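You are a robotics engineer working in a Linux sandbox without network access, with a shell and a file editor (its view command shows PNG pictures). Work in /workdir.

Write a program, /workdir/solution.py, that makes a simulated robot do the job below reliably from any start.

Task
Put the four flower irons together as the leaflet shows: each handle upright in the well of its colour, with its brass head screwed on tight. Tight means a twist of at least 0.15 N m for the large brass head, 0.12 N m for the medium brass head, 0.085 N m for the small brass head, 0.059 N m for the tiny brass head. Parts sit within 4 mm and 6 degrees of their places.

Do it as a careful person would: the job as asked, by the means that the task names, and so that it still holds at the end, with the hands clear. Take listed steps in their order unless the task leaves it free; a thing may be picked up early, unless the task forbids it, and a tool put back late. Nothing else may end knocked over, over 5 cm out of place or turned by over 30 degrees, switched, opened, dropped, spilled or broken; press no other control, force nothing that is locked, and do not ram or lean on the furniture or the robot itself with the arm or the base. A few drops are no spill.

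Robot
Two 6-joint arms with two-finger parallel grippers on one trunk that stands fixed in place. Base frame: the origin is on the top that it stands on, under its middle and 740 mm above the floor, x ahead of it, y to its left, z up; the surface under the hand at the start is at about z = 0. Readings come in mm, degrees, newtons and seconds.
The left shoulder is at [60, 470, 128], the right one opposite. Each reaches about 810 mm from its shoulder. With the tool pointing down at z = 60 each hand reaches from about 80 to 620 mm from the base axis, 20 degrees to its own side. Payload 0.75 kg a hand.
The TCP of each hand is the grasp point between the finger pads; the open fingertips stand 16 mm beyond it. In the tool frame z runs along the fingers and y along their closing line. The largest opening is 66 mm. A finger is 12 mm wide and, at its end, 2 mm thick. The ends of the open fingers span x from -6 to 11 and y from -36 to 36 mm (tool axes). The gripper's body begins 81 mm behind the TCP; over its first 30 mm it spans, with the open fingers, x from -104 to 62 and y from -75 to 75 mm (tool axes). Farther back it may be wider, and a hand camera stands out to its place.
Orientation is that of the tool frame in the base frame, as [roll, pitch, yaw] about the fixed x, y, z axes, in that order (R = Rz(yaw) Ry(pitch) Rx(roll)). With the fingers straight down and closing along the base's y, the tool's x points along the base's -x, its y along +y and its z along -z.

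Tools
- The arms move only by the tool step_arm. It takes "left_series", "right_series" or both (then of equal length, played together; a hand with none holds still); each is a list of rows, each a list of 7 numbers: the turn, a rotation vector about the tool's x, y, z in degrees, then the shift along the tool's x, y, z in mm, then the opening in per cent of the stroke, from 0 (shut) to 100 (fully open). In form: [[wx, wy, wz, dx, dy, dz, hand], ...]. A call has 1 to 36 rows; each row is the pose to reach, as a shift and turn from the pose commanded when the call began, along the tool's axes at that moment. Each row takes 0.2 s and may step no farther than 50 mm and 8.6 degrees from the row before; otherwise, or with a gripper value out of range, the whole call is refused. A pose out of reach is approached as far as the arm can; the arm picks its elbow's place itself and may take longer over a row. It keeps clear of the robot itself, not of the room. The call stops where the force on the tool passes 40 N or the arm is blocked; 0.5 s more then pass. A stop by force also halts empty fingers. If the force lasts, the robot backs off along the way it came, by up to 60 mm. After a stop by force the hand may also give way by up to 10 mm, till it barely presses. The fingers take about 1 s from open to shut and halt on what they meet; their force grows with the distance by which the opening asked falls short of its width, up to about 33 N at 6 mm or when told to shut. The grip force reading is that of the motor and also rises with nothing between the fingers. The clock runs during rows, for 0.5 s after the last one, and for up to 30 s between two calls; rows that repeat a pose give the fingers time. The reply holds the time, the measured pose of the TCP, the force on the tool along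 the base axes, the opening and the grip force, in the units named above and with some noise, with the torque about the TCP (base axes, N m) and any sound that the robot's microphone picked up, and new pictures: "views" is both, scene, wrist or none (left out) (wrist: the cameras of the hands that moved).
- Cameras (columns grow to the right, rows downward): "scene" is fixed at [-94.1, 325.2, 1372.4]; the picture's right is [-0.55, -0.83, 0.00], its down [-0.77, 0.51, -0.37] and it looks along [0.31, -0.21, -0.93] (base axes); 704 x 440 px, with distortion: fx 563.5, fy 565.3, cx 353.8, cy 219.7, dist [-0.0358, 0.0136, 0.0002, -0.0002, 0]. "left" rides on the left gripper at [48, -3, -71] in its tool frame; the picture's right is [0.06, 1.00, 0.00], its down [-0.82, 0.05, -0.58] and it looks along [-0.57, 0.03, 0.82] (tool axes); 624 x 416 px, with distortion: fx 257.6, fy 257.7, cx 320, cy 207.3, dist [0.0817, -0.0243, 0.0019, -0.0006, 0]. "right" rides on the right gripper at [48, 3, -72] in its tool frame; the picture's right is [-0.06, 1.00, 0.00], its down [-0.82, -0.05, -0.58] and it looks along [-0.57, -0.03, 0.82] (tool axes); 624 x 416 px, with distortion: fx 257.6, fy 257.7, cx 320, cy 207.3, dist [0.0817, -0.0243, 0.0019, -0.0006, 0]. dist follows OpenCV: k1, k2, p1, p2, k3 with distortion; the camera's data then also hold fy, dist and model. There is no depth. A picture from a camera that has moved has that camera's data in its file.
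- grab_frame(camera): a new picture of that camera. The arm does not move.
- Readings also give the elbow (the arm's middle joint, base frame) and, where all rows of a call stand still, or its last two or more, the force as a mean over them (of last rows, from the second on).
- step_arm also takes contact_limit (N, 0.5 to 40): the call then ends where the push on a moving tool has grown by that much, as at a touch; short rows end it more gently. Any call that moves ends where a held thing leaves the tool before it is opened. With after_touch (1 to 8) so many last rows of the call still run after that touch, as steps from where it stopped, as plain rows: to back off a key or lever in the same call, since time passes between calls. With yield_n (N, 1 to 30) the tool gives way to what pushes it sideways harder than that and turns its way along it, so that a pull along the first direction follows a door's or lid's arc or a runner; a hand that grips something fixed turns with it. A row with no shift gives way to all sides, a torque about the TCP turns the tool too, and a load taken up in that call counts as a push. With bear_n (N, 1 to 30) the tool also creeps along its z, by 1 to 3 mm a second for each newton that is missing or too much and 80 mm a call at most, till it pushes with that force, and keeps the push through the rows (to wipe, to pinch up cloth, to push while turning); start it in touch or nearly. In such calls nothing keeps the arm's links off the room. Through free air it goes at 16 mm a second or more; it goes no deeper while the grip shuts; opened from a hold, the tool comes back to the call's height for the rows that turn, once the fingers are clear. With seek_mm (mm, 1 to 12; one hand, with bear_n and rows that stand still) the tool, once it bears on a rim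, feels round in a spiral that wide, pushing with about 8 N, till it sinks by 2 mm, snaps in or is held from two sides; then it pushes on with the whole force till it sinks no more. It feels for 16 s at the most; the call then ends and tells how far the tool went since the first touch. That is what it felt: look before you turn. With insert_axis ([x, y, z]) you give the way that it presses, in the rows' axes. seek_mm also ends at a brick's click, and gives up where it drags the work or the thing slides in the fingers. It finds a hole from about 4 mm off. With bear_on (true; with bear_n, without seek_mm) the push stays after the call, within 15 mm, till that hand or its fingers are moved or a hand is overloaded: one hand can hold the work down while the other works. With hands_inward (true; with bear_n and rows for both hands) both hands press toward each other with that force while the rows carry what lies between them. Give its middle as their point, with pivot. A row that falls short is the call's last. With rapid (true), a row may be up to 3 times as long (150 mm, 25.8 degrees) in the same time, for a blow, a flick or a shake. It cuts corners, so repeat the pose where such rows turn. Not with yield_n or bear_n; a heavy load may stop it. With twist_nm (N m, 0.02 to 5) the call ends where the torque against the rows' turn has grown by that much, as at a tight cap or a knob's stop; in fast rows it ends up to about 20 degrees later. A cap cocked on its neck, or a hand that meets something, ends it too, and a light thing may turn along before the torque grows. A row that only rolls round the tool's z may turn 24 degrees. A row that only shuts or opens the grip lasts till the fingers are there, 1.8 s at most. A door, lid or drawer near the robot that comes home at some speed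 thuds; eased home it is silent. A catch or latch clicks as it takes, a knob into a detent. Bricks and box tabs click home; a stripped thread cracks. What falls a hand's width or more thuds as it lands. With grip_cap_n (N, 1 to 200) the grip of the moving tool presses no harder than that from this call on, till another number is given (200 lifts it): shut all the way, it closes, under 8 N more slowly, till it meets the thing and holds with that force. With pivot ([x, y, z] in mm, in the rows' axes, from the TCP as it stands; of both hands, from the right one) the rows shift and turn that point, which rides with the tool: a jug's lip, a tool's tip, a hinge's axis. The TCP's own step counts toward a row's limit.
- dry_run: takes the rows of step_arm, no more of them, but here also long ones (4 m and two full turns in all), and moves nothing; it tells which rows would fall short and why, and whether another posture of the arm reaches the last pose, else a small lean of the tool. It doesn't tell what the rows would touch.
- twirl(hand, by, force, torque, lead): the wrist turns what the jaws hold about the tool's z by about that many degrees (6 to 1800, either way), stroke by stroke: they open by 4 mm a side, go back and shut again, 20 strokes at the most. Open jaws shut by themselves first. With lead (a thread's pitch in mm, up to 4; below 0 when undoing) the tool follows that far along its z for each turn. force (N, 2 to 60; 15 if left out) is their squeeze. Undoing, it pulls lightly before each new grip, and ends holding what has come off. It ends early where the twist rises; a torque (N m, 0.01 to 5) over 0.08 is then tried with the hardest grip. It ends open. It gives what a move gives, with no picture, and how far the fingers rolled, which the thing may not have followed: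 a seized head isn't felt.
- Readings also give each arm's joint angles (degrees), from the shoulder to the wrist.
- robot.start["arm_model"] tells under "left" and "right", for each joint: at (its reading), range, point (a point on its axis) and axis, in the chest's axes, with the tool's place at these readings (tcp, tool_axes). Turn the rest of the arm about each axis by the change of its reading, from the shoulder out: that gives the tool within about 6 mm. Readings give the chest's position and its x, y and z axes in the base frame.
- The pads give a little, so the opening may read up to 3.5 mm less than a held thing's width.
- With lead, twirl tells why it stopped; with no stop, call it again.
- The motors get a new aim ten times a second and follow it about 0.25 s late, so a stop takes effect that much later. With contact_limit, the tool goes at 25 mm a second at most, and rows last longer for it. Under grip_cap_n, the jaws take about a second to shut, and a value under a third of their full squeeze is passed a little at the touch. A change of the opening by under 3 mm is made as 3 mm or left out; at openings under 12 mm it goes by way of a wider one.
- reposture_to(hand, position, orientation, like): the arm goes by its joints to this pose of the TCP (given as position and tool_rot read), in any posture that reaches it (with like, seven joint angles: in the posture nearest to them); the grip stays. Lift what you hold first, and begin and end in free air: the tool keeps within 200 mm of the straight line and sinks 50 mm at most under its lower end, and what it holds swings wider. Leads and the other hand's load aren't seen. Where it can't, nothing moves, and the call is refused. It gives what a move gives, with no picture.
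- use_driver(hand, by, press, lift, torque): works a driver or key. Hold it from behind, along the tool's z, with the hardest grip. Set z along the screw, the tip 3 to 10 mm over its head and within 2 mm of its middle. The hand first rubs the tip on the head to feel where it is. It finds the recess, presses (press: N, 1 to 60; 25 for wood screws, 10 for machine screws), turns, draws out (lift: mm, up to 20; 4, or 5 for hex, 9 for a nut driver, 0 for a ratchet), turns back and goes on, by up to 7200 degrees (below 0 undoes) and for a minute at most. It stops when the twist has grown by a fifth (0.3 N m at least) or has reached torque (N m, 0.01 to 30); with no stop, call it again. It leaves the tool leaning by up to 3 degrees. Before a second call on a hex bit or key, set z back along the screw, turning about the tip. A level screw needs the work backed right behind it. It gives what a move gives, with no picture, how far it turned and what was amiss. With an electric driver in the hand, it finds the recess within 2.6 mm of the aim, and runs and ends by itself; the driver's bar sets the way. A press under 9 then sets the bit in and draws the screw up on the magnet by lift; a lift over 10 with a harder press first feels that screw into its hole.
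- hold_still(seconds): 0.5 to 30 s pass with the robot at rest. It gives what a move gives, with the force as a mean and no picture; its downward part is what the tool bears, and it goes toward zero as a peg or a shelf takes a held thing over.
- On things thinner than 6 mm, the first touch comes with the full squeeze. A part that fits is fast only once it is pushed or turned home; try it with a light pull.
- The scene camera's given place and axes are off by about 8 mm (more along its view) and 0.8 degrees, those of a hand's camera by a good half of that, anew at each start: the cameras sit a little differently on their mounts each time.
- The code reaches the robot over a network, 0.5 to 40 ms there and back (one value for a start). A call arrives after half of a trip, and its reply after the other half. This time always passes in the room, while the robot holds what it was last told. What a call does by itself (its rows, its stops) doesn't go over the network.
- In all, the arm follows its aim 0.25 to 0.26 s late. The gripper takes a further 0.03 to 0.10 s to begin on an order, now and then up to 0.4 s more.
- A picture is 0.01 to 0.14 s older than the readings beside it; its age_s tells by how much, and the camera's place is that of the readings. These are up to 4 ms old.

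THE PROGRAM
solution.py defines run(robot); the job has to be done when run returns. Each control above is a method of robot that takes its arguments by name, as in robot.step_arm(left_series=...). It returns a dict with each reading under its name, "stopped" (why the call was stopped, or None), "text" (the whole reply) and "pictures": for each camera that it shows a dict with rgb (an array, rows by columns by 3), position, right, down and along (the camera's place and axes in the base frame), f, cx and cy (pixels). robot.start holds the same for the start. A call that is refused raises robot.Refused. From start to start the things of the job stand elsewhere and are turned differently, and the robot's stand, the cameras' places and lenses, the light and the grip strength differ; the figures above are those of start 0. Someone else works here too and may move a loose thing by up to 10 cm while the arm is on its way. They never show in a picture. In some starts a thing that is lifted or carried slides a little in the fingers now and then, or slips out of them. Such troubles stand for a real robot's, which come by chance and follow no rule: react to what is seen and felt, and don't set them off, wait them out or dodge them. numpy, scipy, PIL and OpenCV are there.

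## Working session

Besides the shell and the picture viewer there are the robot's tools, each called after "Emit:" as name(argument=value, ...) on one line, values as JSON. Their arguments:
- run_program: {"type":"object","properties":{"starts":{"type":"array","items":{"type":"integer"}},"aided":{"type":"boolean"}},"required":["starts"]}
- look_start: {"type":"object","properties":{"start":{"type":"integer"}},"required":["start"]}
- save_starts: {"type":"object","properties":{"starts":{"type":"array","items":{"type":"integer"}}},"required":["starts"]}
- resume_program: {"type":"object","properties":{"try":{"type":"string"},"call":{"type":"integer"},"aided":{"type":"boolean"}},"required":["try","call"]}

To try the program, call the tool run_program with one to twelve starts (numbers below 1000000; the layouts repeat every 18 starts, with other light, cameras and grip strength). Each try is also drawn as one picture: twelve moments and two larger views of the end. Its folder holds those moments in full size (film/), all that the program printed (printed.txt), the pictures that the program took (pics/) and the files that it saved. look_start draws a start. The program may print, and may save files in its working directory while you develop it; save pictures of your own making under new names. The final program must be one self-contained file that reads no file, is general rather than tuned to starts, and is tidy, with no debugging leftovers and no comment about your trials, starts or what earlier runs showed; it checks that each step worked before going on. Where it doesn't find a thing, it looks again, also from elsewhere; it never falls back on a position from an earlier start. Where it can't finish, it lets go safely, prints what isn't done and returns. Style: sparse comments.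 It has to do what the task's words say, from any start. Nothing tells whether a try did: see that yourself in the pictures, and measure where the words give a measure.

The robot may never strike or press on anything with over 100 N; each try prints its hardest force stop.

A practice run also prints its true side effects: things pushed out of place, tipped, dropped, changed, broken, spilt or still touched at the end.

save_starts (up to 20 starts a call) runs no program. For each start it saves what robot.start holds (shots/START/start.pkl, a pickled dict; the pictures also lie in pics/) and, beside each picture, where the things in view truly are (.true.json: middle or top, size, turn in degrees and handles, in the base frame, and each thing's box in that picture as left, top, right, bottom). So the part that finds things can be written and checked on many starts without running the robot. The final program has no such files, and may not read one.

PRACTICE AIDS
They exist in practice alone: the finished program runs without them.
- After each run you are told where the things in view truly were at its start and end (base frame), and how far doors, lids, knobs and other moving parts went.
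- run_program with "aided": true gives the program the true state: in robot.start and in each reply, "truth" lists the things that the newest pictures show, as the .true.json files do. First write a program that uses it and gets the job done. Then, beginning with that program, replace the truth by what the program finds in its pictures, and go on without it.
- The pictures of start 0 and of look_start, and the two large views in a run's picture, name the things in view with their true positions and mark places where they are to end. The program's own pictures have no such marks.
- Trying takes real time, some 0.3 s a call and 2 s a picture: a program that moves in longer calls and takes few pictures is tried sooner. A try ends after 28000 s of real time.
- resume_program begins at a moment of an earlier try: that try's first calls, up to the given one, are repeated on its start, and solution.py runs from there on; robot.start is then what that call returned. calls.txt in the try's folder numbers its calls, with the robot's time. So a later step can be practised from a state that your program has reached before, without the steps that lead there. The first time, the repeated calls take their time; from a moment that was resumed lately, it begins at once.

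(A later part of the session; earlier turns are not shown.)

```bash
cd /workdir; cat src/h_bench.py src/i_plan.py
```

```text
# --------------------------------------------------------------- the bench

GAZE = unit([-0.3, 0, 0.94])  # a line of sight that passes the fingertips, in the tool frame
HOME = (200, 400, 300, 0, 0)  # x, outward y, z, heading, pitch
STAND_VIEWS = [(260, 40, 290, 0, -5), (300, -20, 290, 0, -5), (220, 100, 290, 0, -5), (310, 100, 270, 0, 0)]
SWEEP = [(300, 80, 270, -90, -10), (300, 320, 270, -90, 0), (300, 160, 270, 90, -10), (360, 480, 270, 90, -20),
         (420, 320, 270, 180, -20), (120, 320, 270, 180, -20)]


def station(arm, x, y, z, az, pitch):
    return reach(arm.sign, pose(tool_axes(arm.sign * az, pitch), [x, -arm.sign * y, z]))


class Bench:
    """What is known of the table, and how the arms get about and look round on it."""

    def __init__(self, robot):
        latest = {name: value for name, value in robot.start.items() if name != 'pictures'}
        self.arms = []
        self.arms += [Arm(robot, side, latest, self.arms) for side in ('left', 'right')]
        self.stand = self.block = self.leaflet = None
        self.handles = [Handle(colour) for colour in ('red', 'green', 'blue', 'yellow')]
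        self.heads = [Head('large', 38, 8, 0.15), Head('medium', 28, 6, 0.12),
                      Head('small', 22, 5, 0.085), Head('tiny', 16, 4, 0.059)]
        self.parts = self.handles + self.heads
        self.rack, self.rng = np.full(2, 1e4), np.random.default_rng(0)

    def other(self, arm):
        return self.arms[arm is self.arms[0]]

    def mate(self, part):
        return self.parts[self.parts.index(part) - 4]

    def well(self, part):
        return apply(self.stand, WELLS[self.parts.index(part) % 4])

    def place_of(self, part):
        """The part's pose in the finished set; a head's before it is screwed down."""
        butt = self.well(part) - WELL_DEPTH * Z
        if part in self.handles:
            return along(Z, butt)
        return along(-Z, butt + (Handle.LENGTH + part.length - 6) * Z)

    def in_place(self, part):
        if part.lost or part.T is None:
            return False
        place = self.place_of(part)
        miss = (part.T - place)[:3, 3]
        across, height = (5, 5) if part in self.handles else (22, 6)
        return norm(miss[:2]) < across and abs(miss[2]) < height and angle(part.T[:3, 2], place[:3, 2]) < 7

    def loose(self):
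        in_hand = [arm.part for arm in self.arms]
        return [part for part in self.parts if part not in in_hand and not self.in_place(part)]

    # ---- obstacles and moves

    def woodwork(self):
        return [upright_box(T, size) for T, size in ((self.stand, STAND_SIZE), (self.block, BLOCK_SIZE)) if T is not None]

    def boxes(self):
        foot, width = (pose(p=[395, 30, 0]), 700) if self.leaflet is None else (self.leaflet, LEAFLET_WIDTH + 20)
        beyond = [upright_box(pose(p=[300, side * 950, 0]), (1200, 600, 100)) for side in (-1, 1)]
        return self.woodwork() + beyond + [(foot @ pose(turn(25 * Y)) @ pose(p=[60, 0, 145]), (120, width, 320)),
                                           upright_box(foot @ pose(p=[340, 0, 0]), (400, 1600, 65))]

    def body(self, arm, q=None):
        return arm_spheres(arm.sign, arm.q if q is None else q, arm.spheres())

    def room(self, arm, hand=None, without=(), other_at=None):
        things = [carried(part.T, part.spheres) for part in self.parts if part.T is not None and part not in without]
        return Room(arm.sign, arm.spheres() if hand is None else hand, self.boxes(),
                    np.concatenate([FIXTURES, self.body(self.other(arm), other_at), *things]))

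    def go(self, arm, q):
        """Takes the arm to these joint angles; the other one makes way if it is free to."""
        other = self.other(arm)
        if not other.anchored and sphere_gaps(self.body(arm, q), self.body(other)).min() < 25:
            self.park(other)
        try:
            path = self.room(arm).route(arm.q, q)
        except Trouble:
            if other.anchored or self.parked(other):
                raise
            self.park(other)
            path = self.room(arm).route(arm.q, q)
        arm.follow(path, 1 if arm.part is None else 0.7, rest=2)

    def parked(self, arm):
        return abs(arm.q - station(arm, *HOME)).max() < 4

    def park(self, arm):
        if not self.parked(arm):
            arm.follow(self.room(arm).route(arm.q, station(arm, *HOME)), 1 if arm.part is None else 0.7)

    # ---- looking

    def look(self, arm):
        view = arm.look()
        view.boxes = self.woodwork()
        return view

    def look_from(self, arm, q):
        """A view from these joint angles, or None if the arm cannot get there."""
        if q is None or (self.room(arm, other_at=station(self.other(arm), *HOME)).clearance(q) < 15).any():
            return None
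        self.go(arm, q)
        return self.look(arm)

    def viewpoints(self, arm, target, ranges=((210, 0),)):
        """Joint angles and lines of sight of all free views of a point; ranges holds distance and spin."""
        other = self.other(arm)
        room, found = self.room(arm, other_at=None if other.part else station(other, *HOME)), []
        for az, pitch, (distance, spin) in itertools.product(range(-180, 180, 15), (-20, -5, 10, 25, 40), ranges):
            R = tool_axes(az, pitch, spin)
            eye = target - distance * R @ GAZE
            q = reach(arm.sign, pose(R, eye - R @ arm.mount[:3, 3]))
            if q is not None and (room.clearance(q) > [22, 70]).all():
                if room.gaps(chain(eye, target - 45 * R @ GAZE, 6)).min() > 0:
                    found.append((q, R @ GAZE))
        return found

    def view_of(self, target, arms, cost=lambda sight: 0, distance=210):
        """A view of a point from where it costs least."""
        offers = [(cost(sight) + norm((q - arm.q) * JOINT_LEVER) / 1000 + strain(q), arm, q)
                  for arm in arms for q, sight in self.viewpoints(arm, target, ((distance, 0), (distance + 50, 0)))]
        if not offers:
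            raise Trouble('there is no free view')
        _, arm, q = min(offers, key=lambda offer: offer[0])
        self.go(arm, q)
        return self.look(arm)

    def sight(self, view):
        """Adds a view of the stand to the calibration, if it fits what is known."""
        arm, early = view.arm, len(view.arm.sightings) < 2
        centre, span = ((290, 30), 150) if self.stand is None else (self.stand[:2, 3], 40 if early else 14)
        sighting = sight_stand(view, centre, span)
        if sighting is None:
            dbg('no sighting')  #DBG
            return
        stand = view.T @ inv(sighting[0]) if self.stand is None else self.stand
        change = twist(inv(view.T) @ stand @ sighting[0])
        dbg('sighting', change)  #DBG
        if norm(change[:3]) < (12 if early else 3) and norm(change[3:]) < (55 if early else 15):
            arm.sightings.append((view.motors, view.on_tool, *sighting))
            self.stand = calibrate(self.arms, stand)

    def learn_arm(self, arm):
        """Calibrates an arm and its camera on the stand. Returns the views."""
        views = []
        for place in STAND_VIEWS:
            if not arm.sightings and (view := self.look_from(arm, station(arm, *place))):
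                views.append(view)
                self.sight(view)
        if not arm.sightings:
            raise Trouble('the stand was not found')
        arm.gain = white_balance([arm.locate(views[-1])], self.stand)
        top = apply(self.stand, STAND_SIZE[2] * Z)
        Q = np.array([q for q, _ in self.viewpoints(arm, top, ((175, 0), (220, -25), (220, 25), (260, 0)))])
        Q, weights, spread = Q[abs(Q[:, 3]) < 100], np.array([2, 2, 1.5, 1, 1.5, 0.7]), [arm.q]
        for _ in range(14):
            spread.append(Q[norm((Q[:, None] - spread) * weights).min(1).argmax()])
        for batch in (spread[1:8], spread[8:]):
            while batch and len(arm.sightings) < 8:
                self.go(arm, batch.pop(int(np.argmin(norm((batch - arm.q) * weights)))))
                views.append(self.look(arm))
                self.sight(views[-1])
        if len(arm.sightings) < 4:
            raise Trouble('the stand was not seen well enough')
        arm.gain = white_balance([arm.locate(view) for view in views], self.stand)
        return views

    def sweep(self, arm):
        """Views of the arm's half of the table."""
        return [view for place in SWEEP if (view := self.look_from(arm, station(arm, *place)))]

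    def survey(self):
        views = []
        for arm in self.arms:
            self.park(arm)
        for arm in self.arms:
            views += self.learn_arm(arm) + self.sweep(arm)
            self.park(arm)
        views = [view.arm.locate(view) for view in views]
        self.leaflet = find_leaflet(views)
        self.take_stock(views, self.parts)
        places = [apply(handle.T, 66 * Z)[:2] for handle in self.handles if not handle.lost]
        self.rack = np.mean(places, 0) if places else self.rack

    def take_stock(self, views, parts):
        block = find_block(views, self.stand)
        self.block = self.block if block is None else block
        for view in views:
            view.boxes = self.woodwork()
        for part, T in find_parts(views, parts, self).items():
            part.T, part.lost = T, False

    def seen_in_place(self, part):
        """Whether two views from different sides show the part in its place."""
        place, views = self.place_of(part), []
        part.T, target = place, apply(place, (30 if part in self.heads else 90) * Z)
        for _ in range(2):
            views.append(self.view_of(target, self.arms, lambda sight: 3 * sum(
                abs(sight @ unit(target - view.eye)) for view in views) - sight[2]))
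        part.T = refit(part, place, views, 6, 4)
        part.lost = False
        part.lost = not self.in_place(part)
        return not part.lost

    def search(self, part):
        """Looks for a part where it last was, then all over the table."""
        rivals = [other for other in self.loose() if other.colour == part.colour]
        last, views, sights = part.T, [], []
        if last is not None and norm((last - self.place_of(part))[:2, 3]) < 30 and self.seen_in_place(part):
            return
        part.T, part.lost = None, True
        for _ in range(0 if last is None else 3):
            target = np.r_[apply(last, part.middle * Z)[:2], 40]
            try:
                views.append(self.view_of(target, self.arms, lambda s: 3 * sum(max(s @ t, 0) ** 8 for t in sights), 270))
            except Trouble:
                break
            sights.append(unit(target - views[-1].eye))
            if len(views) > 1:
                self.take_stock(views, rivals)
                if not part.lost:
                    return
        for arm in sorted(self.arms, key=lambda arm: 0 if last is None else arm.sign * last[1, 3]):
            self.park(self.other(arm))
            views += self.sweep(arm)
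            self.take_stock(views, rivals)
            if not part.lost:
                return
        raise Trouble(f'the {part.name} was not found')

    def vacant(self, P):
        """Whether a loose part may be at these places."""
        free = np.ones(len(P), bool)
        for T, size in self.woodwork():
            free &= (abs(apply(inv(T), P)) > size / 2).any(1)
        for part in self.parts:
            if self.in_place(part):
                free &= sphere_gaps(np.c_[P, np.zeros(len(P))], carried(part.T, part.spheres)) > 3
        if self.leaflet is not None:
            x, y, z = apply(inv(self.leaflet), P).T
            free &= (x < 0.45 * z - 8) | (abs(y) > LEAFLET_WIDTH / 2 + 5)
        return free

    def at_rest(self, part, T, mm, degrees):
        """T as the part would rest there, and by how much its place and axis may differ from that."""
        lying = part.lying(T)
        if lying is not None:
            return lying, np.array([mm, mm, 0.8 if part in self.heads else 3]), np.array([degrees, degrees, 1.5])
        if self.block is not None and part in self.heads:
            ball = apply(inv(self.block), T[:3, 3])
            if (abs(ball[:2]) < BLOCK_SIZE[:2] / 2).all() and ball[2] > BLOCK_SIZE[2] + part.ball + 10:
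                return along(-Z, T[:3, 3]), mm, 0.5
        return T, mm, degrees

    def track(self, part, view, mm, degrees):
        """Updates a resting part's pose from a close view."""
        T, mm, degrees = self.at_rest(part, part.T, mm, degrees)
        T = refit(part, T, [view], mm, degrees)
        if T is None:
            part.lost = True
            raise Trouble(f'the {part.name} is not where it was')
        part.T = pose(swing(part.T[:3, 2], T[:3, 2]) @ part.T[:3, :3], T[:3, 3])


# ------------------------------------------------------------ choosing poses

Option = collections.namedtuple('Option', 'cost arm pose opening spheres', defaults=(None, None))
THREAD_START = 12.  # degrees by which a head is turned to catch the thread
STROKE = 320.


def cheapest(options):
    return min(options, key=lambda option: option.cost, default=None)


def spun(T, degrees):
    return T @ pose(turn(degrees * Z))


def rating(arm, room, poses, least=3.):
    """The cost of moving through these tool poses; infinite if one is out of reach or has a gap under least."""
    Q = []
    for T in poses:
        Q.append(reach(arm.sign, T))
        if Q[-1] is None or abs(Q[-1] - Q[0]).max() > 70:
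            return np.inf
    gaps = np.full(2, np.inf)
    for q in Q:
        gaps = np.minimum(gaps, room.clearance(q))
        if gaps.min() < least:
            return np.inf
    return 24 / (gaps[0] + 5) + 4 * ramp(gaps[1], 2, -2) + 1.5 * max(map(strain, Q)) + abs(Q[0][3]) / 120


def downward(arm, point, back):
    """The most upright pose that points at a point from back mm away, wound back for a stroke, and its tilt."""
    az = azimuth(point - shoulder(arm.sign))
    for tilt in range(0, 19, 2):
        q = reach(arm.sign, backed(pose(tool_axes(az, tilt), point), back))
        if q is not None:
            return forward(arm.sign, np.r_[q[:5], -arm.sign * STROKE / 2]), tilt
    return None, None


class Planner(Bench):
    """Chooses arms and tool poses. Chance enters the costs after a failure, so that a new try differs."""

    restless = 0.

    def lone_room(self, arm, opening, without):
        return self.room(arm, hand_spheres(opening), without, station(self.other(arm), *HOME))

    def offer(self, options, cost, *rest):
        if cost < np.inf:
            options.append(Option(cost + self.restless * self.rng.random(), *rest))

    def lifted(self, part, G):
        """The tool's pose when it has drawn the part from where it lies or stands."""
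        axis = part.T[:3, 2]
        return shifted(G, 65 * (axis * np.sign(axis[2]) if abs(axis[2]) > 0.7 else Z))

    def grasps(self, arm, part, hold, width):
        options = []
        for margin, shallow, cost in ((22, 0, 0), (13, 0, 0.8), (13, 4, 1.6)):
            room = self.lone_room(arm, width + margin, [part])
            for spin in range(0, 360, 8):
                G = backed(spun(part.T, spin) @ inv(hold), shallow)
                if G[2, 2] < -0.15:
                    self.offer(options, cost + 3 * abs(G[2, 1]) + rating(arm, room, [
                        G, backed(G, 25), backed(G, 70), self.lifted(part, G)], -1.5), arm, G, width + margin)
        return options

    def placings(self, arm, part, hold, width, least=0.):
        options, place = [], self.place_of(part)
        room = self.lone_room(arm, width + 20, [part, self.mate(part)] if part in self.heads else [part])
        hand = hand_spheres(width + 20)
        for spin in range(0, 360, 10):
            G = spun(place, spin) @ inv(hold)
            last = spun(place, spin + THREAD_START * (part in self.heads)) @ inv(hold)
            poses = [G, shifted(G, (40 if part in self.heads else 65) * Z), last, backed(last, 38)]
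            cost = rating(arm, room, poses, least)
            if cost < np.inf:
                S = np.concatenate([arm_spheres(arm.sign, reach(arm.sign, T), hand) for T in poses])
                self.offer(options, cost, arm, G, None, S)
        return options

    def steadyings(self, arm, handle):
        """Ways to hold a handle that stands in its well."""
        options = []
        for s, extra in ((handle.BULGE, 0), (handle.WAIST, 2)):
            width = 2 * handle.radius(s)
            room = self.lone_room(arm, width + 20, [handle, self.mate(handle)])
            for slant, spin in itertools.product((97, 105, 112, 120, 135, -120, -135), range(0, 360, 10)):
                G = spun(self.place_of(handle), spin) @ inv(hold_at(s, slant))
                cost = extra + abs(abs(slant) - 105) / 30 + 3 * (slant < 0) + rating(arm, room, [G, backed(G, 38)])
                if cost < np.inf:
                    S = arm_spheres(arm.sign, reach(arm.sign, G), hand_spheres(width))
                    self.offer(options, cost, arm, G, width + 20, S)
        return options

    def twirlings(self, arm, head):
        options, opening = [], 2 * head.ball + 14
        hand = hand_spheres(opening)
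        G, tilt = downward(arm, head.T[:3, 3], 7)
        if G is not None and tilt <= 10 and downward(arm, head.T[:3, 3], 45)[0] is not None:
            poses = [spun(G, roll) for roll in np.linspace(0, STROKE, 9)]
            room = self.lone_room(arm, opening, [head, self.mate(head)])
            cost = tilt / 2 + max(rating(arm, room, [T]) for T in poses)
            if cost < np.inf:
                self.offer(options, cost, arm, G, opening,
                           np.concatenate([arm_spheres(arm.sign, reach(arm.sign, T), hand) for T in poses]))
        return options

    def team(self, workers, holders, crosswise=0.):
        """The cheapest pair in which the arms keep apart, with its cost; crosswise rates the cameras' angle."""
        best = (np.inf, None, None)
        for a, b in sorted(itertools.product(workers, holders), key=lambda pair: pair[0].cost + pair[1].cost):
            if a.cost + b.cost > best[0]:
                break
            eyes = [unit((apply(o.pose, o.arm.mount[:3, 3]) - b.pose[:3, 3])[:2]) for o in (a, b)]
            cost = a.cost + b.cost + crosswise * (eyes[0] @ eyes[1]) ** 2
            if cost < best[0] and (gap := sphere_gaps(a.spheres, b.spheres).min()) > 8:
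                best = min(best, (cost + 10 / gap, a, b), key=lambda pair: pair[0])
        return best

    def direct_grasp(self, part):
        """The best grasp with which the part can be put straight in its place, or None."""
        options = []
        for arm in self.arms:
            holders = None
            for cost, hold, width, fits in part.holds():
                grasp = cheapest(self.grasps(arm, part, hold, width)) if fits else None
                if grasp is None or options and cost + grasp.cost > cheapest(options).cost - 0.5:
                    continue
                placings = self.placings(arm, part, hold, width, 3)
                if part in self.heads and placings:
                    holders = holders or self.steadyings(self.other(arm), self.mate(part))
                    cost += self.team(placings, holders, 3)[0]
                else:
                    cost += min([placing.cost for placing in placings], default=np.inf)
                self.offer(options, cost + grasp.cost, grasp.arm, grasp)
        return cheapest(options).pose if options else None

    def any_grasp(self, part):
        return cheapest(grasp._replace(cost=grasp.cost + cost) for arm in self.arms
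                        for cost, hold, width, _ in part.holds() for grasp in self.grasps(arm, part, hold, width))

    def boxed_in(self, part):
        """Whether the part will be much harder to take when its turn comes than it is now."""
        order = [p for handle in self.handles for p in (handle, self.mate(handle))]
        earlier = order[:order.index(part)]
        poses = [p.T for p in earlier]
        for p in earlier:
            p.T = self.place_of(p)
        later = self.direct_grasp(part)
        for p, T in zip(earlier, poses):
            p.T = T
        if later is not None and later.cost < 4:
            return False
        now = self.any_grasp(part)
        dbg('# boxed in?', part.name, later and later.cost, now and now.cost)  #DBG
        return now is not None and (later is None or later.cost > now.cost + 1)

    def free_spot(self, arm):
        """A tool pose that lays the held part on the open table; steeply only if it must."""
        part, room = arm.part, self.lone_room(arm, arm.width + 14, [])
        favourite, wells = np.array([320, 200 if part in self.handles else -250]), apply(self.stand, WELLS)[:, :2]
        for slope in (0, 25, 50):
            options = []
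            for az in range(0, 360, 30):
                T = part.lying(along(heading(az), part.girth * Z))
                if slope:
                    axis = turn(az * Z) @ turn(slope * Y) @ X
                    T = along(axis, (3 - part.length * axis[2]) * Z)
                G = min((spun(T, spin) @ inv(arm.hold) for spin in range(0, 360, 6)), key=lambda G: G[2, 2])
                for spot in itertools.product(range(150, 460, 50), range(-440, 441, 55), [1]):
                    gap = room.gaps(carried(shifted(T, spot), part.spheres)).min()
                    middle = apply(shifted(T, spot), part.length / 3 * Z)[:2]
                    cost = (60 / max(gap, 1) + norm(middle - favourite) / 200 + 4 * ramp(norm(middle - self.rack), 220, 160)
                            + 3 * ramp(norm(middle - wells).min(), 170, 70) + 2 * ramp(norm(middle), 260, 150))
                    if gap > 22 and (not options or cost < cheapest(options).cost):
                        P = shifted(G, spot)
                        self.offer(options, cost + rating(arm, room, [P, backed(P, 45), shifted(P, 70 * Z)], -1.5), arm, P)
            if options:
                return cheapest(options).pose
        raise Trouble(f'there is no room to lay the {part.name} down')
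```

```bash
cd /workdir; cat src/j_job.py src/z_run.py; cat dev/dbghead.py dev/dbgtail.py dev/lib.py dev/pics.py
```

```text
# ------------------------------------------------------------------- the job

class Job(Planner):

    def __init__(self, robot):
        super().__init__(robot)
        self.mishaps, self.upset = (Trouble, robot.Refused), False

    # ---- taking and letting go

    def pick(self, part, grasp):
        arm, G = grasp.arm, grasp.pose
        hold = inv(G) @ part.T
        dbg('# pick', part.name, arm.side, 'cost', grasp.cost, 'axis', hold[:3, 2], 'tool z', G[:3, 2], grasp.opening)  #DBG
        self.park(self.other(arm))
        arm.grip(grasp.opening)
        self.go(arm, reach(arm.sign, backed(G, 70)))
        for back, mm, tolerance, tries in ((25, 10, 4, 1), (0, 4, 2, 3)):
            self.track(part, self.look(arm), mm, 8)
            change = twist(inv(G) @ part.T @ inv(hold))
            if norm(change[:3]) > 15 or norm(change[3:]) > 16:
                raise Trouble(f'the {part.name} has moved')
            G = part.T @ inv(hold)
            arm.settle(backed(G, back), np.zeros(3), tolerance, tries, touching=back == 0)
        arm.grip(0)
        if arm.width < 3:
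            part.lost = True
            raise Trouble(f'the fingers missed the {part.name}')
        up = self.lifted(part, arm.T)
        arm.part, arm.hold, part.T = part, inv(arm.T) @ part.T, None
        arm.hold[1, 3] -= apply(arm.hold, apply(inv(hold), PAD) * Z)[1]
        arm.move(up, 0.3)
        self.check_hold(arm)
        return arm

    def check_hold(self, arm):
        """Sees how the part sits in the fingers now. Returns the view."""
        if arm.width < 3:
            raise Trouble(f'the {arm.part.name} has slipped out')
        view = self.look(arm)
        pivots = [pose(turn(a * Y), PAD) @ pose(p=-PAD) for a in (0, -20, 20)]
        hold = refit(arm.part, arm.hold, [view.seen_from(view.tool)], np.array([4, 0.7, 4]), np.array([12, 3, 12]), True, pivots)
        if hold is not None:
            arm.hold = pose(swing(arm.hold[:3, 2], hold[:3, 2]) @ arm.hold[:3, :3], hold[:3, 3])
        dbg('    hold', arm.hold[:3, 3], arm.hold[:3, 2], 'slant', np.degrees(np.arctan2(-arm.hold[0, 2], arm.hold[2, 2])), 'w', arm.width, hold is not None)  #DBG
        return view

    def let_go(self, arm, margin=20):
        if arm.part is not None and arm.part.T is None:
            arm.part.T = arm.T @ arm.hold
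        arm.grip(arm.width + margin)
        arm.part = None
        arm.move(backed(arm.T, 38))

    def lay_down(self, arm):
        G = self.free_spot(arm)
        dbg('# lay down', arm.part.name, G[:3, 3])  #DBG
        self.go(arm, reach(arm.sign, shifted(G, 70 * Z)))
        arm.move(shifted(G, 15 * Z))
        arm.settle(G, np.zeros(3), 3, 2, touching=True)
        arm.push(-4 * Z)
        self.let_go(arm, 14)

    def shift_aside(self, part):
        grasp = self.any_grasp(part)
        if grasp is None:
            part.lost = True
            raise Trouble(f'the {part.name} cannot be reached')
        self.lay_down(self.pick(part, grasp))

    def fetch(self, part):
        """Takes a part up so that it can be put in its place. Returns the arm."""
        for _ in range(3):
            if part.lost:
                self.search(part)
            grasp = self.direct_grasp(part)
            if grasp is not None:
                return self.pick(part, grasp)
            self.shift_aside(part)
        raise Trouble(f'no grasp suits the {part.name}')

    def aimed(self, arm, G, s, target):
        """G, changed so that the held part is upright with the point s of its axis at target."""
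        R = swing(G[:3, :3] @ arm.hold[:3, 2], self.place_of(arm.part)[:3, 2]) @ G[:3, :3]
        return pose(R, target - R @ apply(arm.hold, s * Z))

    def steady(self, handle, option):
        """Holds a handle in its well."""
        arm, hold = option.arm, inv(option.pose) @ self.place_of(handle)
        s = apply(inv(hold), PAD)[2]
        dbg('# steady', handle.name, arm.side, 'cost', option.cost, 'tool z', option.pose[:3, 2])  #DBG
        arm.grip(option.opening)
        self.go(arm, reach(arm.sign, backed(option.pose, 38)))
        seen = refit(handle, self.place_of(handle), [self.look(arm)], 4, 2)
        if seen is None:
            handle.lost = True
            raise Trouble(f'the {handle.name} is not in its well')
        miss = (seen - self.place_of(handle))[:3] @ [0, 0, s, 1]
        arm.settle(shifted(option.pose, np.clip(miss, -7, 7)), np.zeros(3), 3, 2)
        arm.grip(0)
        if abs(arm.width - 2 * handle.radius(s)) > 6:
            raise Trouble(f'the fingers missed the {handle.name}')
        arm.part, arm.hold = handle, hold

    # ---- a handle into its well

    def place_handle(self, handle):
        well, butt = self.well(handle), np.zeros(3)
        for part in self.loose():
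            if part is not handle and part.T is not None and sphere_gaps(
                    carried(part.T, part.spheres), chain(well, well + 40 * Z, WELL_RADIUS)).min() < 2:
                self.shift_aside(part)
        arm = self.fetch(handle)
        placing = cheapest(self.placings(arm, handle, arm.hold, arm.width))
        if placing is None:
            raise Trouble(f'the {handle.name} sits badly in the fingers')
        G, watcher = placing.pose, self.other(arm)
        dbg('# insert', 'cost', placing.cost, 'tool z', G[:3, 2])  #DBG
        self.go(arm, reach(arm.sign, shifted(G, 65 * Z)))
        self.check_hold(arm)
        arm.move(self.aimed(arm, G, 0, well + 14 * Z), rest=1)
        view = self.view_of(well + 35 * Z, [watcher], lambda sight: 3 * (1 - abs(sight @ G[:3, 1])), 190)
        for attempt in range(8):
            seen = refit(handle, arm.T @ arm.hold, [view], 4, 5)
            if seen is not None:
                arm.hold = inv(arm.T) @ seen
            target = well + 3 * min(attempt // 2, 1) * heading(137 * attempt)
            dbg('    butt', apply(arm.T, arm.hold[:3, 3]) - well, (arm.T @ arm.hold)[:3, 2])  #DBG
            arm.settle(self.aimed(arm, G, 0, target + 7 * Z), arm.hold[:3, 3], np.array([2, 2, 4]))
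            arm.move(self.aimed(arm, G, 0, target - 16 * Z), 0.25, touching=True)
            dbg('    butt', apply(arm.T, arm.hold[:3, 3]) - well)  #DBG
            if apply(arm.T, arm.hold[:3, 3])[2] < well[2] - 8:
                break
            arm.move(self.aimed(arm, G, 0, well + 14 * Z), 0.25, rest=1)
            self.check_hold(arm)
            view = self.look(watcher)
        else:
            raise Trouble(f'the {handle.name} does not go into its well')
        arm.move(self.aimed(arm, G, 0, well - WELL_DEPTH * Z), 0.25, touching=True)
        arm.push(-5 * Z)
        dbg('    butt', apply(arm.T, arm.hold[:3, 3]) - well)  #DBG
        self.let_go(arm)
        self.confirm(handle, self.look(watcher))

    def confirm(self, part, view):
        """Checks in a view that the part is in its place."""
        place = self.place_of(part)
        part.T = refit(part, place, [view], np.array([2.5, 2.5, 5]), 2.5)
        part.lost = part.T is None
        dbg('# confirm', part.name, None if part.lost else ((part.T - place)[:3, 3], angle(part.T[:3, 2], place[:3, 2])))  #DBG
        if not self.in_place(part):
            part.T, part.lost = place, True
            raise Trouble(f'the {part.name} is not in its place')

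    # ---- a head onto its handle

    def set_head(self, head):
        handle = self.mate(head)
        arm = self.fetch(head)
        holder = self.other(arm)
        _, placing, holding = self.team(self.placings(arm, head, arm.hold, arm.width), self.steadyings(holder, handle), 3)
        if placing is None:
            raise Trouble(f'the {head.name} sits badly in the fingers')
        G, bore = placing.pose, apply(handle.T, handle.LENGTH * Z)
        dbg('# set', 'cost', placing.cost, 'tool z', G[:3, 2])  #DBG
        self.steady(handle, holding)
        self.go(arm, reach(arm.sign, shifted(G, 40 * Z)))
        self.check_hold(arm)
        checkpoint('over', (self, head, G, bore))  #DBG
        self.find_thread(arm, G, bore)
        self.let_go(arm)
        self.let_go(holder)
        self.confirm(head, self.look(arm))

    def find_thread(self, arm, G, bore):
        head, misses = arm.part, 0
        for _ in range(24):
            arm.settle(self.aimed(arm, G, head.length, bore + 12 * Z), apply(arm.hold, head.length * Z), 4, 2)
            before, bore = bore, self.gauge(arm, bore)
            if abs(arm.width - 2 * head.ball) > 5:
                raise Trouble(f'the {head.name} has shifted in the fingers')
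            if norm(bore - before) < 5:
                if self.peck(arm, G, bore + min(0.3 * max(misses - 2, 0), 2.5) * heading(137 * misses)):
                    return
                misses += 1
        raise Trouble(f'the {head.name} does not go into its handle')

    def gauge(self, arm, bore):
        """Where the handle's bore is for the arm that holds the head, as both hands' cameras see it."""
        head, handle = arm.part, self.mate(arm.part)
        above, below = self.check_hold(arm), self.look(self.other(arm))
        T = arm.T @ arm.hold
        tip = apply(T, head.length * Z)
        clues = [(row, tip - bore) for row in np.diag([1 / 4, 1 / 4, 1 / 2])]
        seen = find_bore(above, bore, head.stud + 0.3)
        if seen is not None:
            side = unit(np.cross(Z, seen - above.eye))
            clues += [(side / 0.4, tip - seen), (unit(np.cross(side, seen - above.eye)) / 0.8, tip - seen)]
        stem, body = refit(head, T, [below], 4, 2, True), refit(handle, handle.T, [below], 4, 2, True)
        if stem is not None and body is not None:
            clues.append((unit(np.cross(Z, bore - below.eye)) / 0.5,
                          apply(stem, head.length * Z) - apply(body, handle.LENGTH * Z)))
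        offset = np.linalg.lstsq([row for row, _ in clues], [row @ d for row, d in clues], rcond=None)[0]
        dbg('#   gauge', offset, 'bore', tip - offset, 'clues', len(clues), np.array([row @ (d - offset) for row, d in clues]), 'axis', T[:3, 2], true_offset(head, handle, T))  #DBG
        return tip - offset

    def peck(self, arm, G, bore):
        """Tries the stud in the bore and turns it on a little. Returns whether it then holds against a pull."""
        tip = apply(arm.hold, arm.part.length * Z)

        def height():
            dbg('#      tip', apply(arm.T, tip) - bore, 'F', arm.reading('wrist_force'))  #DBG
            return apply(arm.T, tip)[2] - bore[2]

        arm.settle(self.aimed(arm, G, arm.part.length, bore + 3 * Z), tip, np.array([0.9, 0.9, 3]), 3, touching=True)
        arm.push(-(height() + 9) * Z)
        for roll in (3, -6, 3):
            if height() > -4:
                arm.roll(roll)
        arm.push(-4 * Z)
        height()  #DBG
        pivot = pose(p=apply(arm.reported, tip))
        arm.play([pivot @ pose(turn(-THREAD_START * k / 4 * Z)) @ inv(pivot) @ arm.aim for k in (1, 2, 3, 4)])
        low, start = height(), arm.T
        arm.move(shifted(start, 16 * Z), 0.25, touching=True)
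        if height() - low > 8:
            return False
        arm.move(start, 0.25, touching=True)
        return True

    # ---- screwing a head tight

    def tighten(self, head):
        handle = self.mate(head)
        _, twirling, holding = min((self.team(self.twirlings(arm, head), self.steadyings(self.other(arm), handle))
                                    for arm in self.arms), key=lambda team: team[0])
        if twirling is None:
            raise Trouble(f'the {head.name} cannot be reached from above')
        arm, opening = twirling.arm, twirling.opening
        dbg('# tighten', head.name, arm.side, 'cost', twirling.cost, 'tool z', twirling.pose[:3, 2])  #DBG
        self.steady(handle, holding)
        arm.grip(opening)
        self.go(arm, reach(arm.sign, downward(arm, head.T[:3, 3], 45)[0]))
        G = downward(arm, self.place_of(head)[:3, 3] + self.lean_of(head, self.look(arm)), 7)[0]
        if G is None:
            raise Trouble(f'the {head.name} cannot be reached from above')
        # The squeeze is so light that the fingers slip on the ball before the handle slips in the other hand.
        squeeze, idle = min(26, 280 / head.ball), []
        for _ in range(9):
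            arm.settle(G, 7 * Z, np.array([1.5, 1.5, 3]))
            idle += [arm.roll(degrees) for degrees in (10, 3, 3, 3)]
            arm.grip(0, squeeze)
            if abs(arm.width - 2 * head.ball) > 5:
                raise Trouble(f'the fingers missed the {head.name}')
            head.twist = self.stroke(arm, head, np.mean(idle))
            dbg('#    stroke idle %.3f twist %.3f' % (np.mean(idle), head.twist), 'w', arm.width, arm.T[:3, 3], true_turn(self, arm, head, handle) if head.twist else '')  #DBG
            arm.grip(opening)
            if head.tightened:
                break
            squeeze *= 1.3 if head.twist else 1
            for share in (0.5, 1):
                arm.roll(-share * (STROKE / 2 + arm.wound))
        else:
            raise Trouble(f'the {head.name} does not come tight')
        arm.move(backed(arm.T, 38))
        self.let_go(holding.arm)

    def stroke(self, arm, head, idle):
        """Turns the head until it resists or the wrist is wound up. Returns the twist that it bears."""
        while arm.wound < STROKE / 2 - 12:
            felt = arm.roll(min(47, STROKE / 2 - 6 - arm.wound)) - idle
            dbg('       felt', felt)  #DBG
            if felt > 0.8 * head.tight:
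                felt = np.mean([arm.roll(1.5) for _ in range(5)]) - idle
                dbg('#      checked', felt)  #DBG
                if felt > 0.8 * head.tight:
                    return felt
        return 0.

    def inspect(self, handle):
        """Looks at a finished iron, and sets it upright if it leans in its well."""
        head = self.mate(handle)
        for tries_left in (2, 1, 0):
            lean = self.lean_of(head, self.view_of(head.T[:3, 3], self.arms, lambda sight: 4 * sight[2], 150))
            dbg('# lean', handle.name, lean)  #DBG
            if norm(lean) < 8 or not tries_left:
                break
            holding = cheapest(option for arm in self.arms for option in self.steadyings(arm, handle))
            if holding is None:
                raise Trouble(f'the {handle.name} cannot be reached')
            self.steady(handle, holding)
            holding.arm.settle(holding.pose, PAD, 1.5, touching=True)
            self.let_go(holding.arm)
        head.inspected = True

    def lean_of(self, head, view):
        """How far the ball of a head on its handle is from the well's axis, seen from above."""
        place = shifted(self.place_of(head), -2 * head.tightened * Z)
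        seen = refit(head, place, [view], np.array([10, 10, 1.5]), 3)
        if seen is None:
            head.lost = True
            raise Trouble(f'the {head.name} is not on its handle')
        return (seen - place)[:3, 3] * [1, 1, 0]

    # ---- the whole job

    def free_hands(self):
        """Lets go of whatever the hands hold, without dropping it, and parks them."""
        for arm in sorted(self.arms, key=lambda arm: arm.part in self.handles):
            if arm.part is not None and not arm.anchored and arm.width < 3:
                arm.part.T, arm.part.lost = shifted(arm.T @ arm.hold, -arm.T[2, 3] * Z), True
                arm.part = None
            if arm.part is not None and not arm.anchored:
                self.lay_down(arm)
            elif arm.anchored or (self.room(arm).clearance(arm.q) < [12, 40]).any():
                self.let_go(arm, 18)
        for arm in self.arms:
            self.park(arm)

    def next_step(self, handle):
        """Does the next step for one iron. Returns False when there is none."""
        head = self.mate(handle)
        checkpoint('step', self)  #DBG
        if handle.lost:
            self.search(handle)
        elif not self.in_place(handle):
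            self.place_handle(handle)
        elif head.lost:
            self.search(head)
        elif not self.in_place(head):
            head.twist, head.inspected = 0., False
            self.set_head(head)
        elif not head.tightened:
            self.tighten(head)
        elif not head.inspected:
            self.inspect(handle)
        else:
            return False
        return True

    def assemble(self, handle):
        for _ in range(12):
            if not self.next_step(handle):
                return

    def make_room(self):
        for head in self.heads:
            if not head.lost and self.boxed_in(head):
                self.shift_aside(head)

    def persist(self, tries, task, *arguments):
        """Repeats a task until it works, and frees the hands after each failure. Returns whether it worked."""
        for failures in range(tries):
            self.restless = 0.4 * failures
            try:
                if self.upset:
                    self.free_hands()
                self.upset = False
                task(*arguments)
                return True
            except self.mishaps as mishap:
                self.upset = True
                print('Trouble:', mishap)
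                dbg('# TROUBLE', mishap)  #DBG
        return False

    def work(self):
        if self.persist(3, self.survey):
            self.persist(3, self.make_room)
            for handle in self.handles:
                self.persist(8, self.assemble, handle)
            for handle, head in zip(self.handles[:-1], self.heads):
                head.inspected = False
                self.persist(3, self.assemble, handle)
        self.persist(3, self.free_hands)
        self.report()

    def report(self):
        for handle, head in zip(self.handles, self.heads):
            if not self.in_place(handle):
                print(f'Not done: the {handle.name} is not in its well.')
            elif not self.in_place(head):
                print(f'Not done: the {head.name} is not on the {handle.name}.')
            elif not head.tightened:
                print(f'Not done: the {head.name} is not tight.')
            else:
                print(f'The {head.name} is on the {handle.name}, tightened with {head.twist:.2f} N m.')


def run(robot):
    robot = wrap(robot)  #DBG
    Job(robot).work()
import pickle, os, time
np.set_printoptions(precision=2, suppress=True, linewidth=200)
_DBG = None
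def dbg(*a):
    if _DBG: print(*a, file=_DBG, flush=True)
    elif os.environ.get('DBG'): print(*a)
def dbg_open():
    global _DBG
    _DBG = open('dbg.txt', 'w')

class Recorder:
    def __init__(self, robot):
        self._r = robot; self.start = robot.start; self.Refused = robot.Refused; self.n = 0; self.truth = {}
        self._f = open('rec.pkl', 'wb'); self._keep('start', {}, robot.start)
    def _keep(self, name, kw, r):
        for t in r.get('truth', []) or []: self.truth[t['name']] = t
        pickle.dump((self.n, name, kw, r), self._f); self._f.flush()
    def __getattr__(self, name):
        def f(**kw):
            self.n += 1
            r = getattr(self._r, name)(**kw); self._keep(name, kw, r)
            if name == 'grab_frame': dbg('   [call %d picture %s]' % (self.n, kw))
            return r
        return f
    def __reduce__(self): return (_the_robot, ())
_ROBOT = None
def _the_robot(): return _ROBOT
class _Unp(pickle.Unpickler):
    def find_class(self, m, n):
        return globals()[n] if n in globals() and m.split('.')[0] not in ('numpy', 'scipy', 'builtins') else super().find_class(m, n)
def checkpoint(name, obj):
    import types, sys
    mod = types.ModuleType('ckpt'); sys.modules['ckpt'] = mod
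    for k, v in list(globals().items()):
        if (isinstance(v, type) or k == '_the_robot') and getattr(v, '__module__', None) in (__name__, 'ckpt', 'builtins') and k[0] != '_' or k == '_the_robot':
            v.__module__ = 'ckpt'; setattr(mod, k, v)
    pickle.dump((obj, _ROBOT.n, _ROBOT.truth), open('ck_%s_%d.pkl' % (name, _ROBOT.n), 'wb')); dbg('=== checkpoint', name, 'call', _ROBOT.n)
def restore(path):
    obj, n, truth = _Unp(open(path, 'rb')).load(); _ROBOT.n = n; _ROBOT.truth = truth
    return obj
def wrap(robot):
    global _ROBOT
    dbg_open(); _ROBOT = Recorder(robot)
    return _ROBOT
def true_offset(head, handle, T):
    t = _ROBOT.truth if _ROBOT else {}
    a, b = t.get(head.name.replace(' ', ' brass ')), t.get(handle.name.replace(' ', ' iron '))
    if not a or not b: return ''
    d = np.array(a['centre']) + (head.length - 29.25) * T[:3, 2] - np.array(b['centre']) - 66 * Z
    return 'TRUE %s tilts %s %s' % (d, a['tilt'], b['tilt'])
def true_turn(job, arm, head, handle):
    if not _ROBOT.truth: return ''
    arm.look(); t = _ROBOT.truth
    a, b = t.get(head.name.replace(' ', ' brass ')), t.get(handle.name.replace(' ', ' iron '))
    return 'TRUE head %s %s %s handle %s %s %s' % (a['centre'], a['yaw'], a['tilt'], b['centre'], b['yaw'], b['tilt'])
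import glob, os

for _f in ['/workdir/src/a_geom.py','/workdir/dev/dbghead.py']+sorted(glob.glob('/workdir/src/[b-y]_*.py')):
    exec(compile(open(_f).read(),_f,'exec'))
exec(compile(open('/workdir/dev/dbgtail.py').read(),'dbgtail','exec'))
def records(run):
    out=[]
    with open(run+'/rec.pkl','rb') as f:
        while True:
            try: out.append(pickle.load(f))
            except EOFError: return out
def load_ck(path):
    return _Unp(open(path,'rb')).load()
class FakeRobot:
    def grab_frame(self,camera): return self.reply
def views_of(run, arms):
    """calibrated views of a recorded run: {call: (view, arm side, width, true tool, q)}"""
    out={}; fr=FakeRobot()
    for n,name,kw,r in records(run):
        if name=='grab_frame':
            if kw['camera']=='scene': out[n]=View(r['pictures']['scene']); continue
            a=arms[kw['camera']=='right']; a.robot=fr; fr.reply=r; v=a.look(); v.side=a.side; v.width=a.width; v.tools=[b.T for b in arms]; v.truth={t['name']:t for t in r.get('truth',[]) or []}; out[n]=v
        elif 'left_position' in r: arms[0].latest.update(r)
    return out
def sheet(ims,cols=2,scale=1,out='/tmp/a.png',flip=False,labels=None):
    o=[]
    for k,im in enumerate(ims):
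        im=np.ascontiguousarray(im[::-1,::-1] if flip else im).astype(np.uint8)
        if im.ndim==2: im=np.dstack([im]*3)
        im=cv2.resize(im,None,fx=scale,fy=scale,interpolation=cv2.INTER_CUBIC if scale>1 else cv2.INTER_AREA)
        if labels: cv2.putText(im,str(labels[k]),(3,13),0,.45,(255,255,0),1)
        o.append(im)
    h=max(i.shape[0] for i in o); w=max(i.shape[1] for i in o)
    W=np.zeros((h*((len(o)+cols-1)//cols),w*cols,3),np.uint8)
    for k,i in enumerate(o): W[h*(k//cols):h*(k//cols)+i.shape[0],w*(k%cols):w*(k%cols)+i.shape[1]]=i
    cv2.imwrite(out,W[...,::-1])
def overlay(v,items,scale=2,crop=None):
    im=cv2.resize(v.rgb,None,fx=scale,fy=scale,interpolation=cv2.INTER_CUBIC); pts=[]
    for part,T in items:
        P,_,_=part.outline(apply(inv(T),v.eye)); uv=v.project(apply(T,np.r_[P,[[0,0,part.profile[-1,0]]]])); pts.append(uv)
        for p in uv: cv2.circle(im,tuple(np.round(((p+.5)*scale-.5)*8).astype(int)),8,(0,255,255),-1,cv2.LINE_AA,3)
    if crop:
        pts=np.concatenate(pts); pts=pts[pts[:,0]>-900]; c=(pts.min(0)+pts.max(0))/2*scale
        im=cv2.getRectSubPix(im,crop,tuple(np.round(c).astype(float)))
    return im
def moved_view(v, T):
    import copy
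    w = copy.copy(v); w.T = T @ v.T; return w
def survey_of(run):
    """(arms, views in order with .arm/.motors/.truth, scene view, truth)"""
    rec=records(run); st=rec[0][3]
    class R: start=st
    latest=dict(st); latest.pop('pictures'); arms=[Arm(R,s,latest,[]) for s in('left','right')]
    V=views_of(run,arms); truth={}
    for n,name,kw,r in rec:
        for t in r.get('truth',[]) or []: truth[t['name']]=t
    return arms,[v for v in V.values() if hasattr(v,'arm')],[v for v in V.values() if not hasattr(v,'arm')],truth
SURVEYS=sorted(glob.glob('/workdir/runs/02[45]_start*'),key=lambda d:int(d.split('start')[1]))
def dataset(run):
    arms,V,sc,truth=survey_of(run); D=pickle.load(open(run+'/data.pkl','rb'))
    for a,c in zip(arms,D['cal']): a.offsets,a.mount_error,a.sightings=c
    for v in V: v.arm.locate(v)
    return arms,V,D
HEADS = {'large': Head('large', 38, 8, .15), 'medium': Head('medium', 28, 6, .12), 'small': Head('small', 22, 5, .085), 'tiny': Head('tiny', 16, 4, .059)}
def dataset(run):
    arms,V,sc,truth=survey_of(run); D=pickle.load(open(run+'/data.pkl','rb'))
    for a,c in zip(arms,D['cal']): a.offsets,a.mount_error,a.sightings=c
    for v in V: v.arm.locate(v)
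    for a in arms: a.gain=white_balance([v for v in V if v.arm is a],D['stand'])
    for v in V: v.arm.locate(v)
    return arms,V,D
exec(open('/workdir/dev/lib.py').read())
import sys
# usage: pics.py cols scale run:call,call ...
ims=[];lab=[]
for a in sys.argv[3:]:
    run,calls=a.split(':'); calls=[int(c) for c in calls.split(',')]; got={}
    with open(glob.glob('/workdir/runs/'+run+'*')[0]+'/rec.pkl','rb') as f:
        while len(got)<len(calls):
            try: n,name,kw,r=pickle.load(f)
            except EOFError: break
            if n in calls and name=='grab_frame': got[n]=np.asarray(r['pictures'][kw['camera']]['rgb'])[...,:3]
    for c in calls:
        if c in got: ims.append(got[c]); lab.append('%s %d'%(run,c))
sheet(ims,int(sys.argv[1]),float(sys.argv[2]),labels=lab)
```

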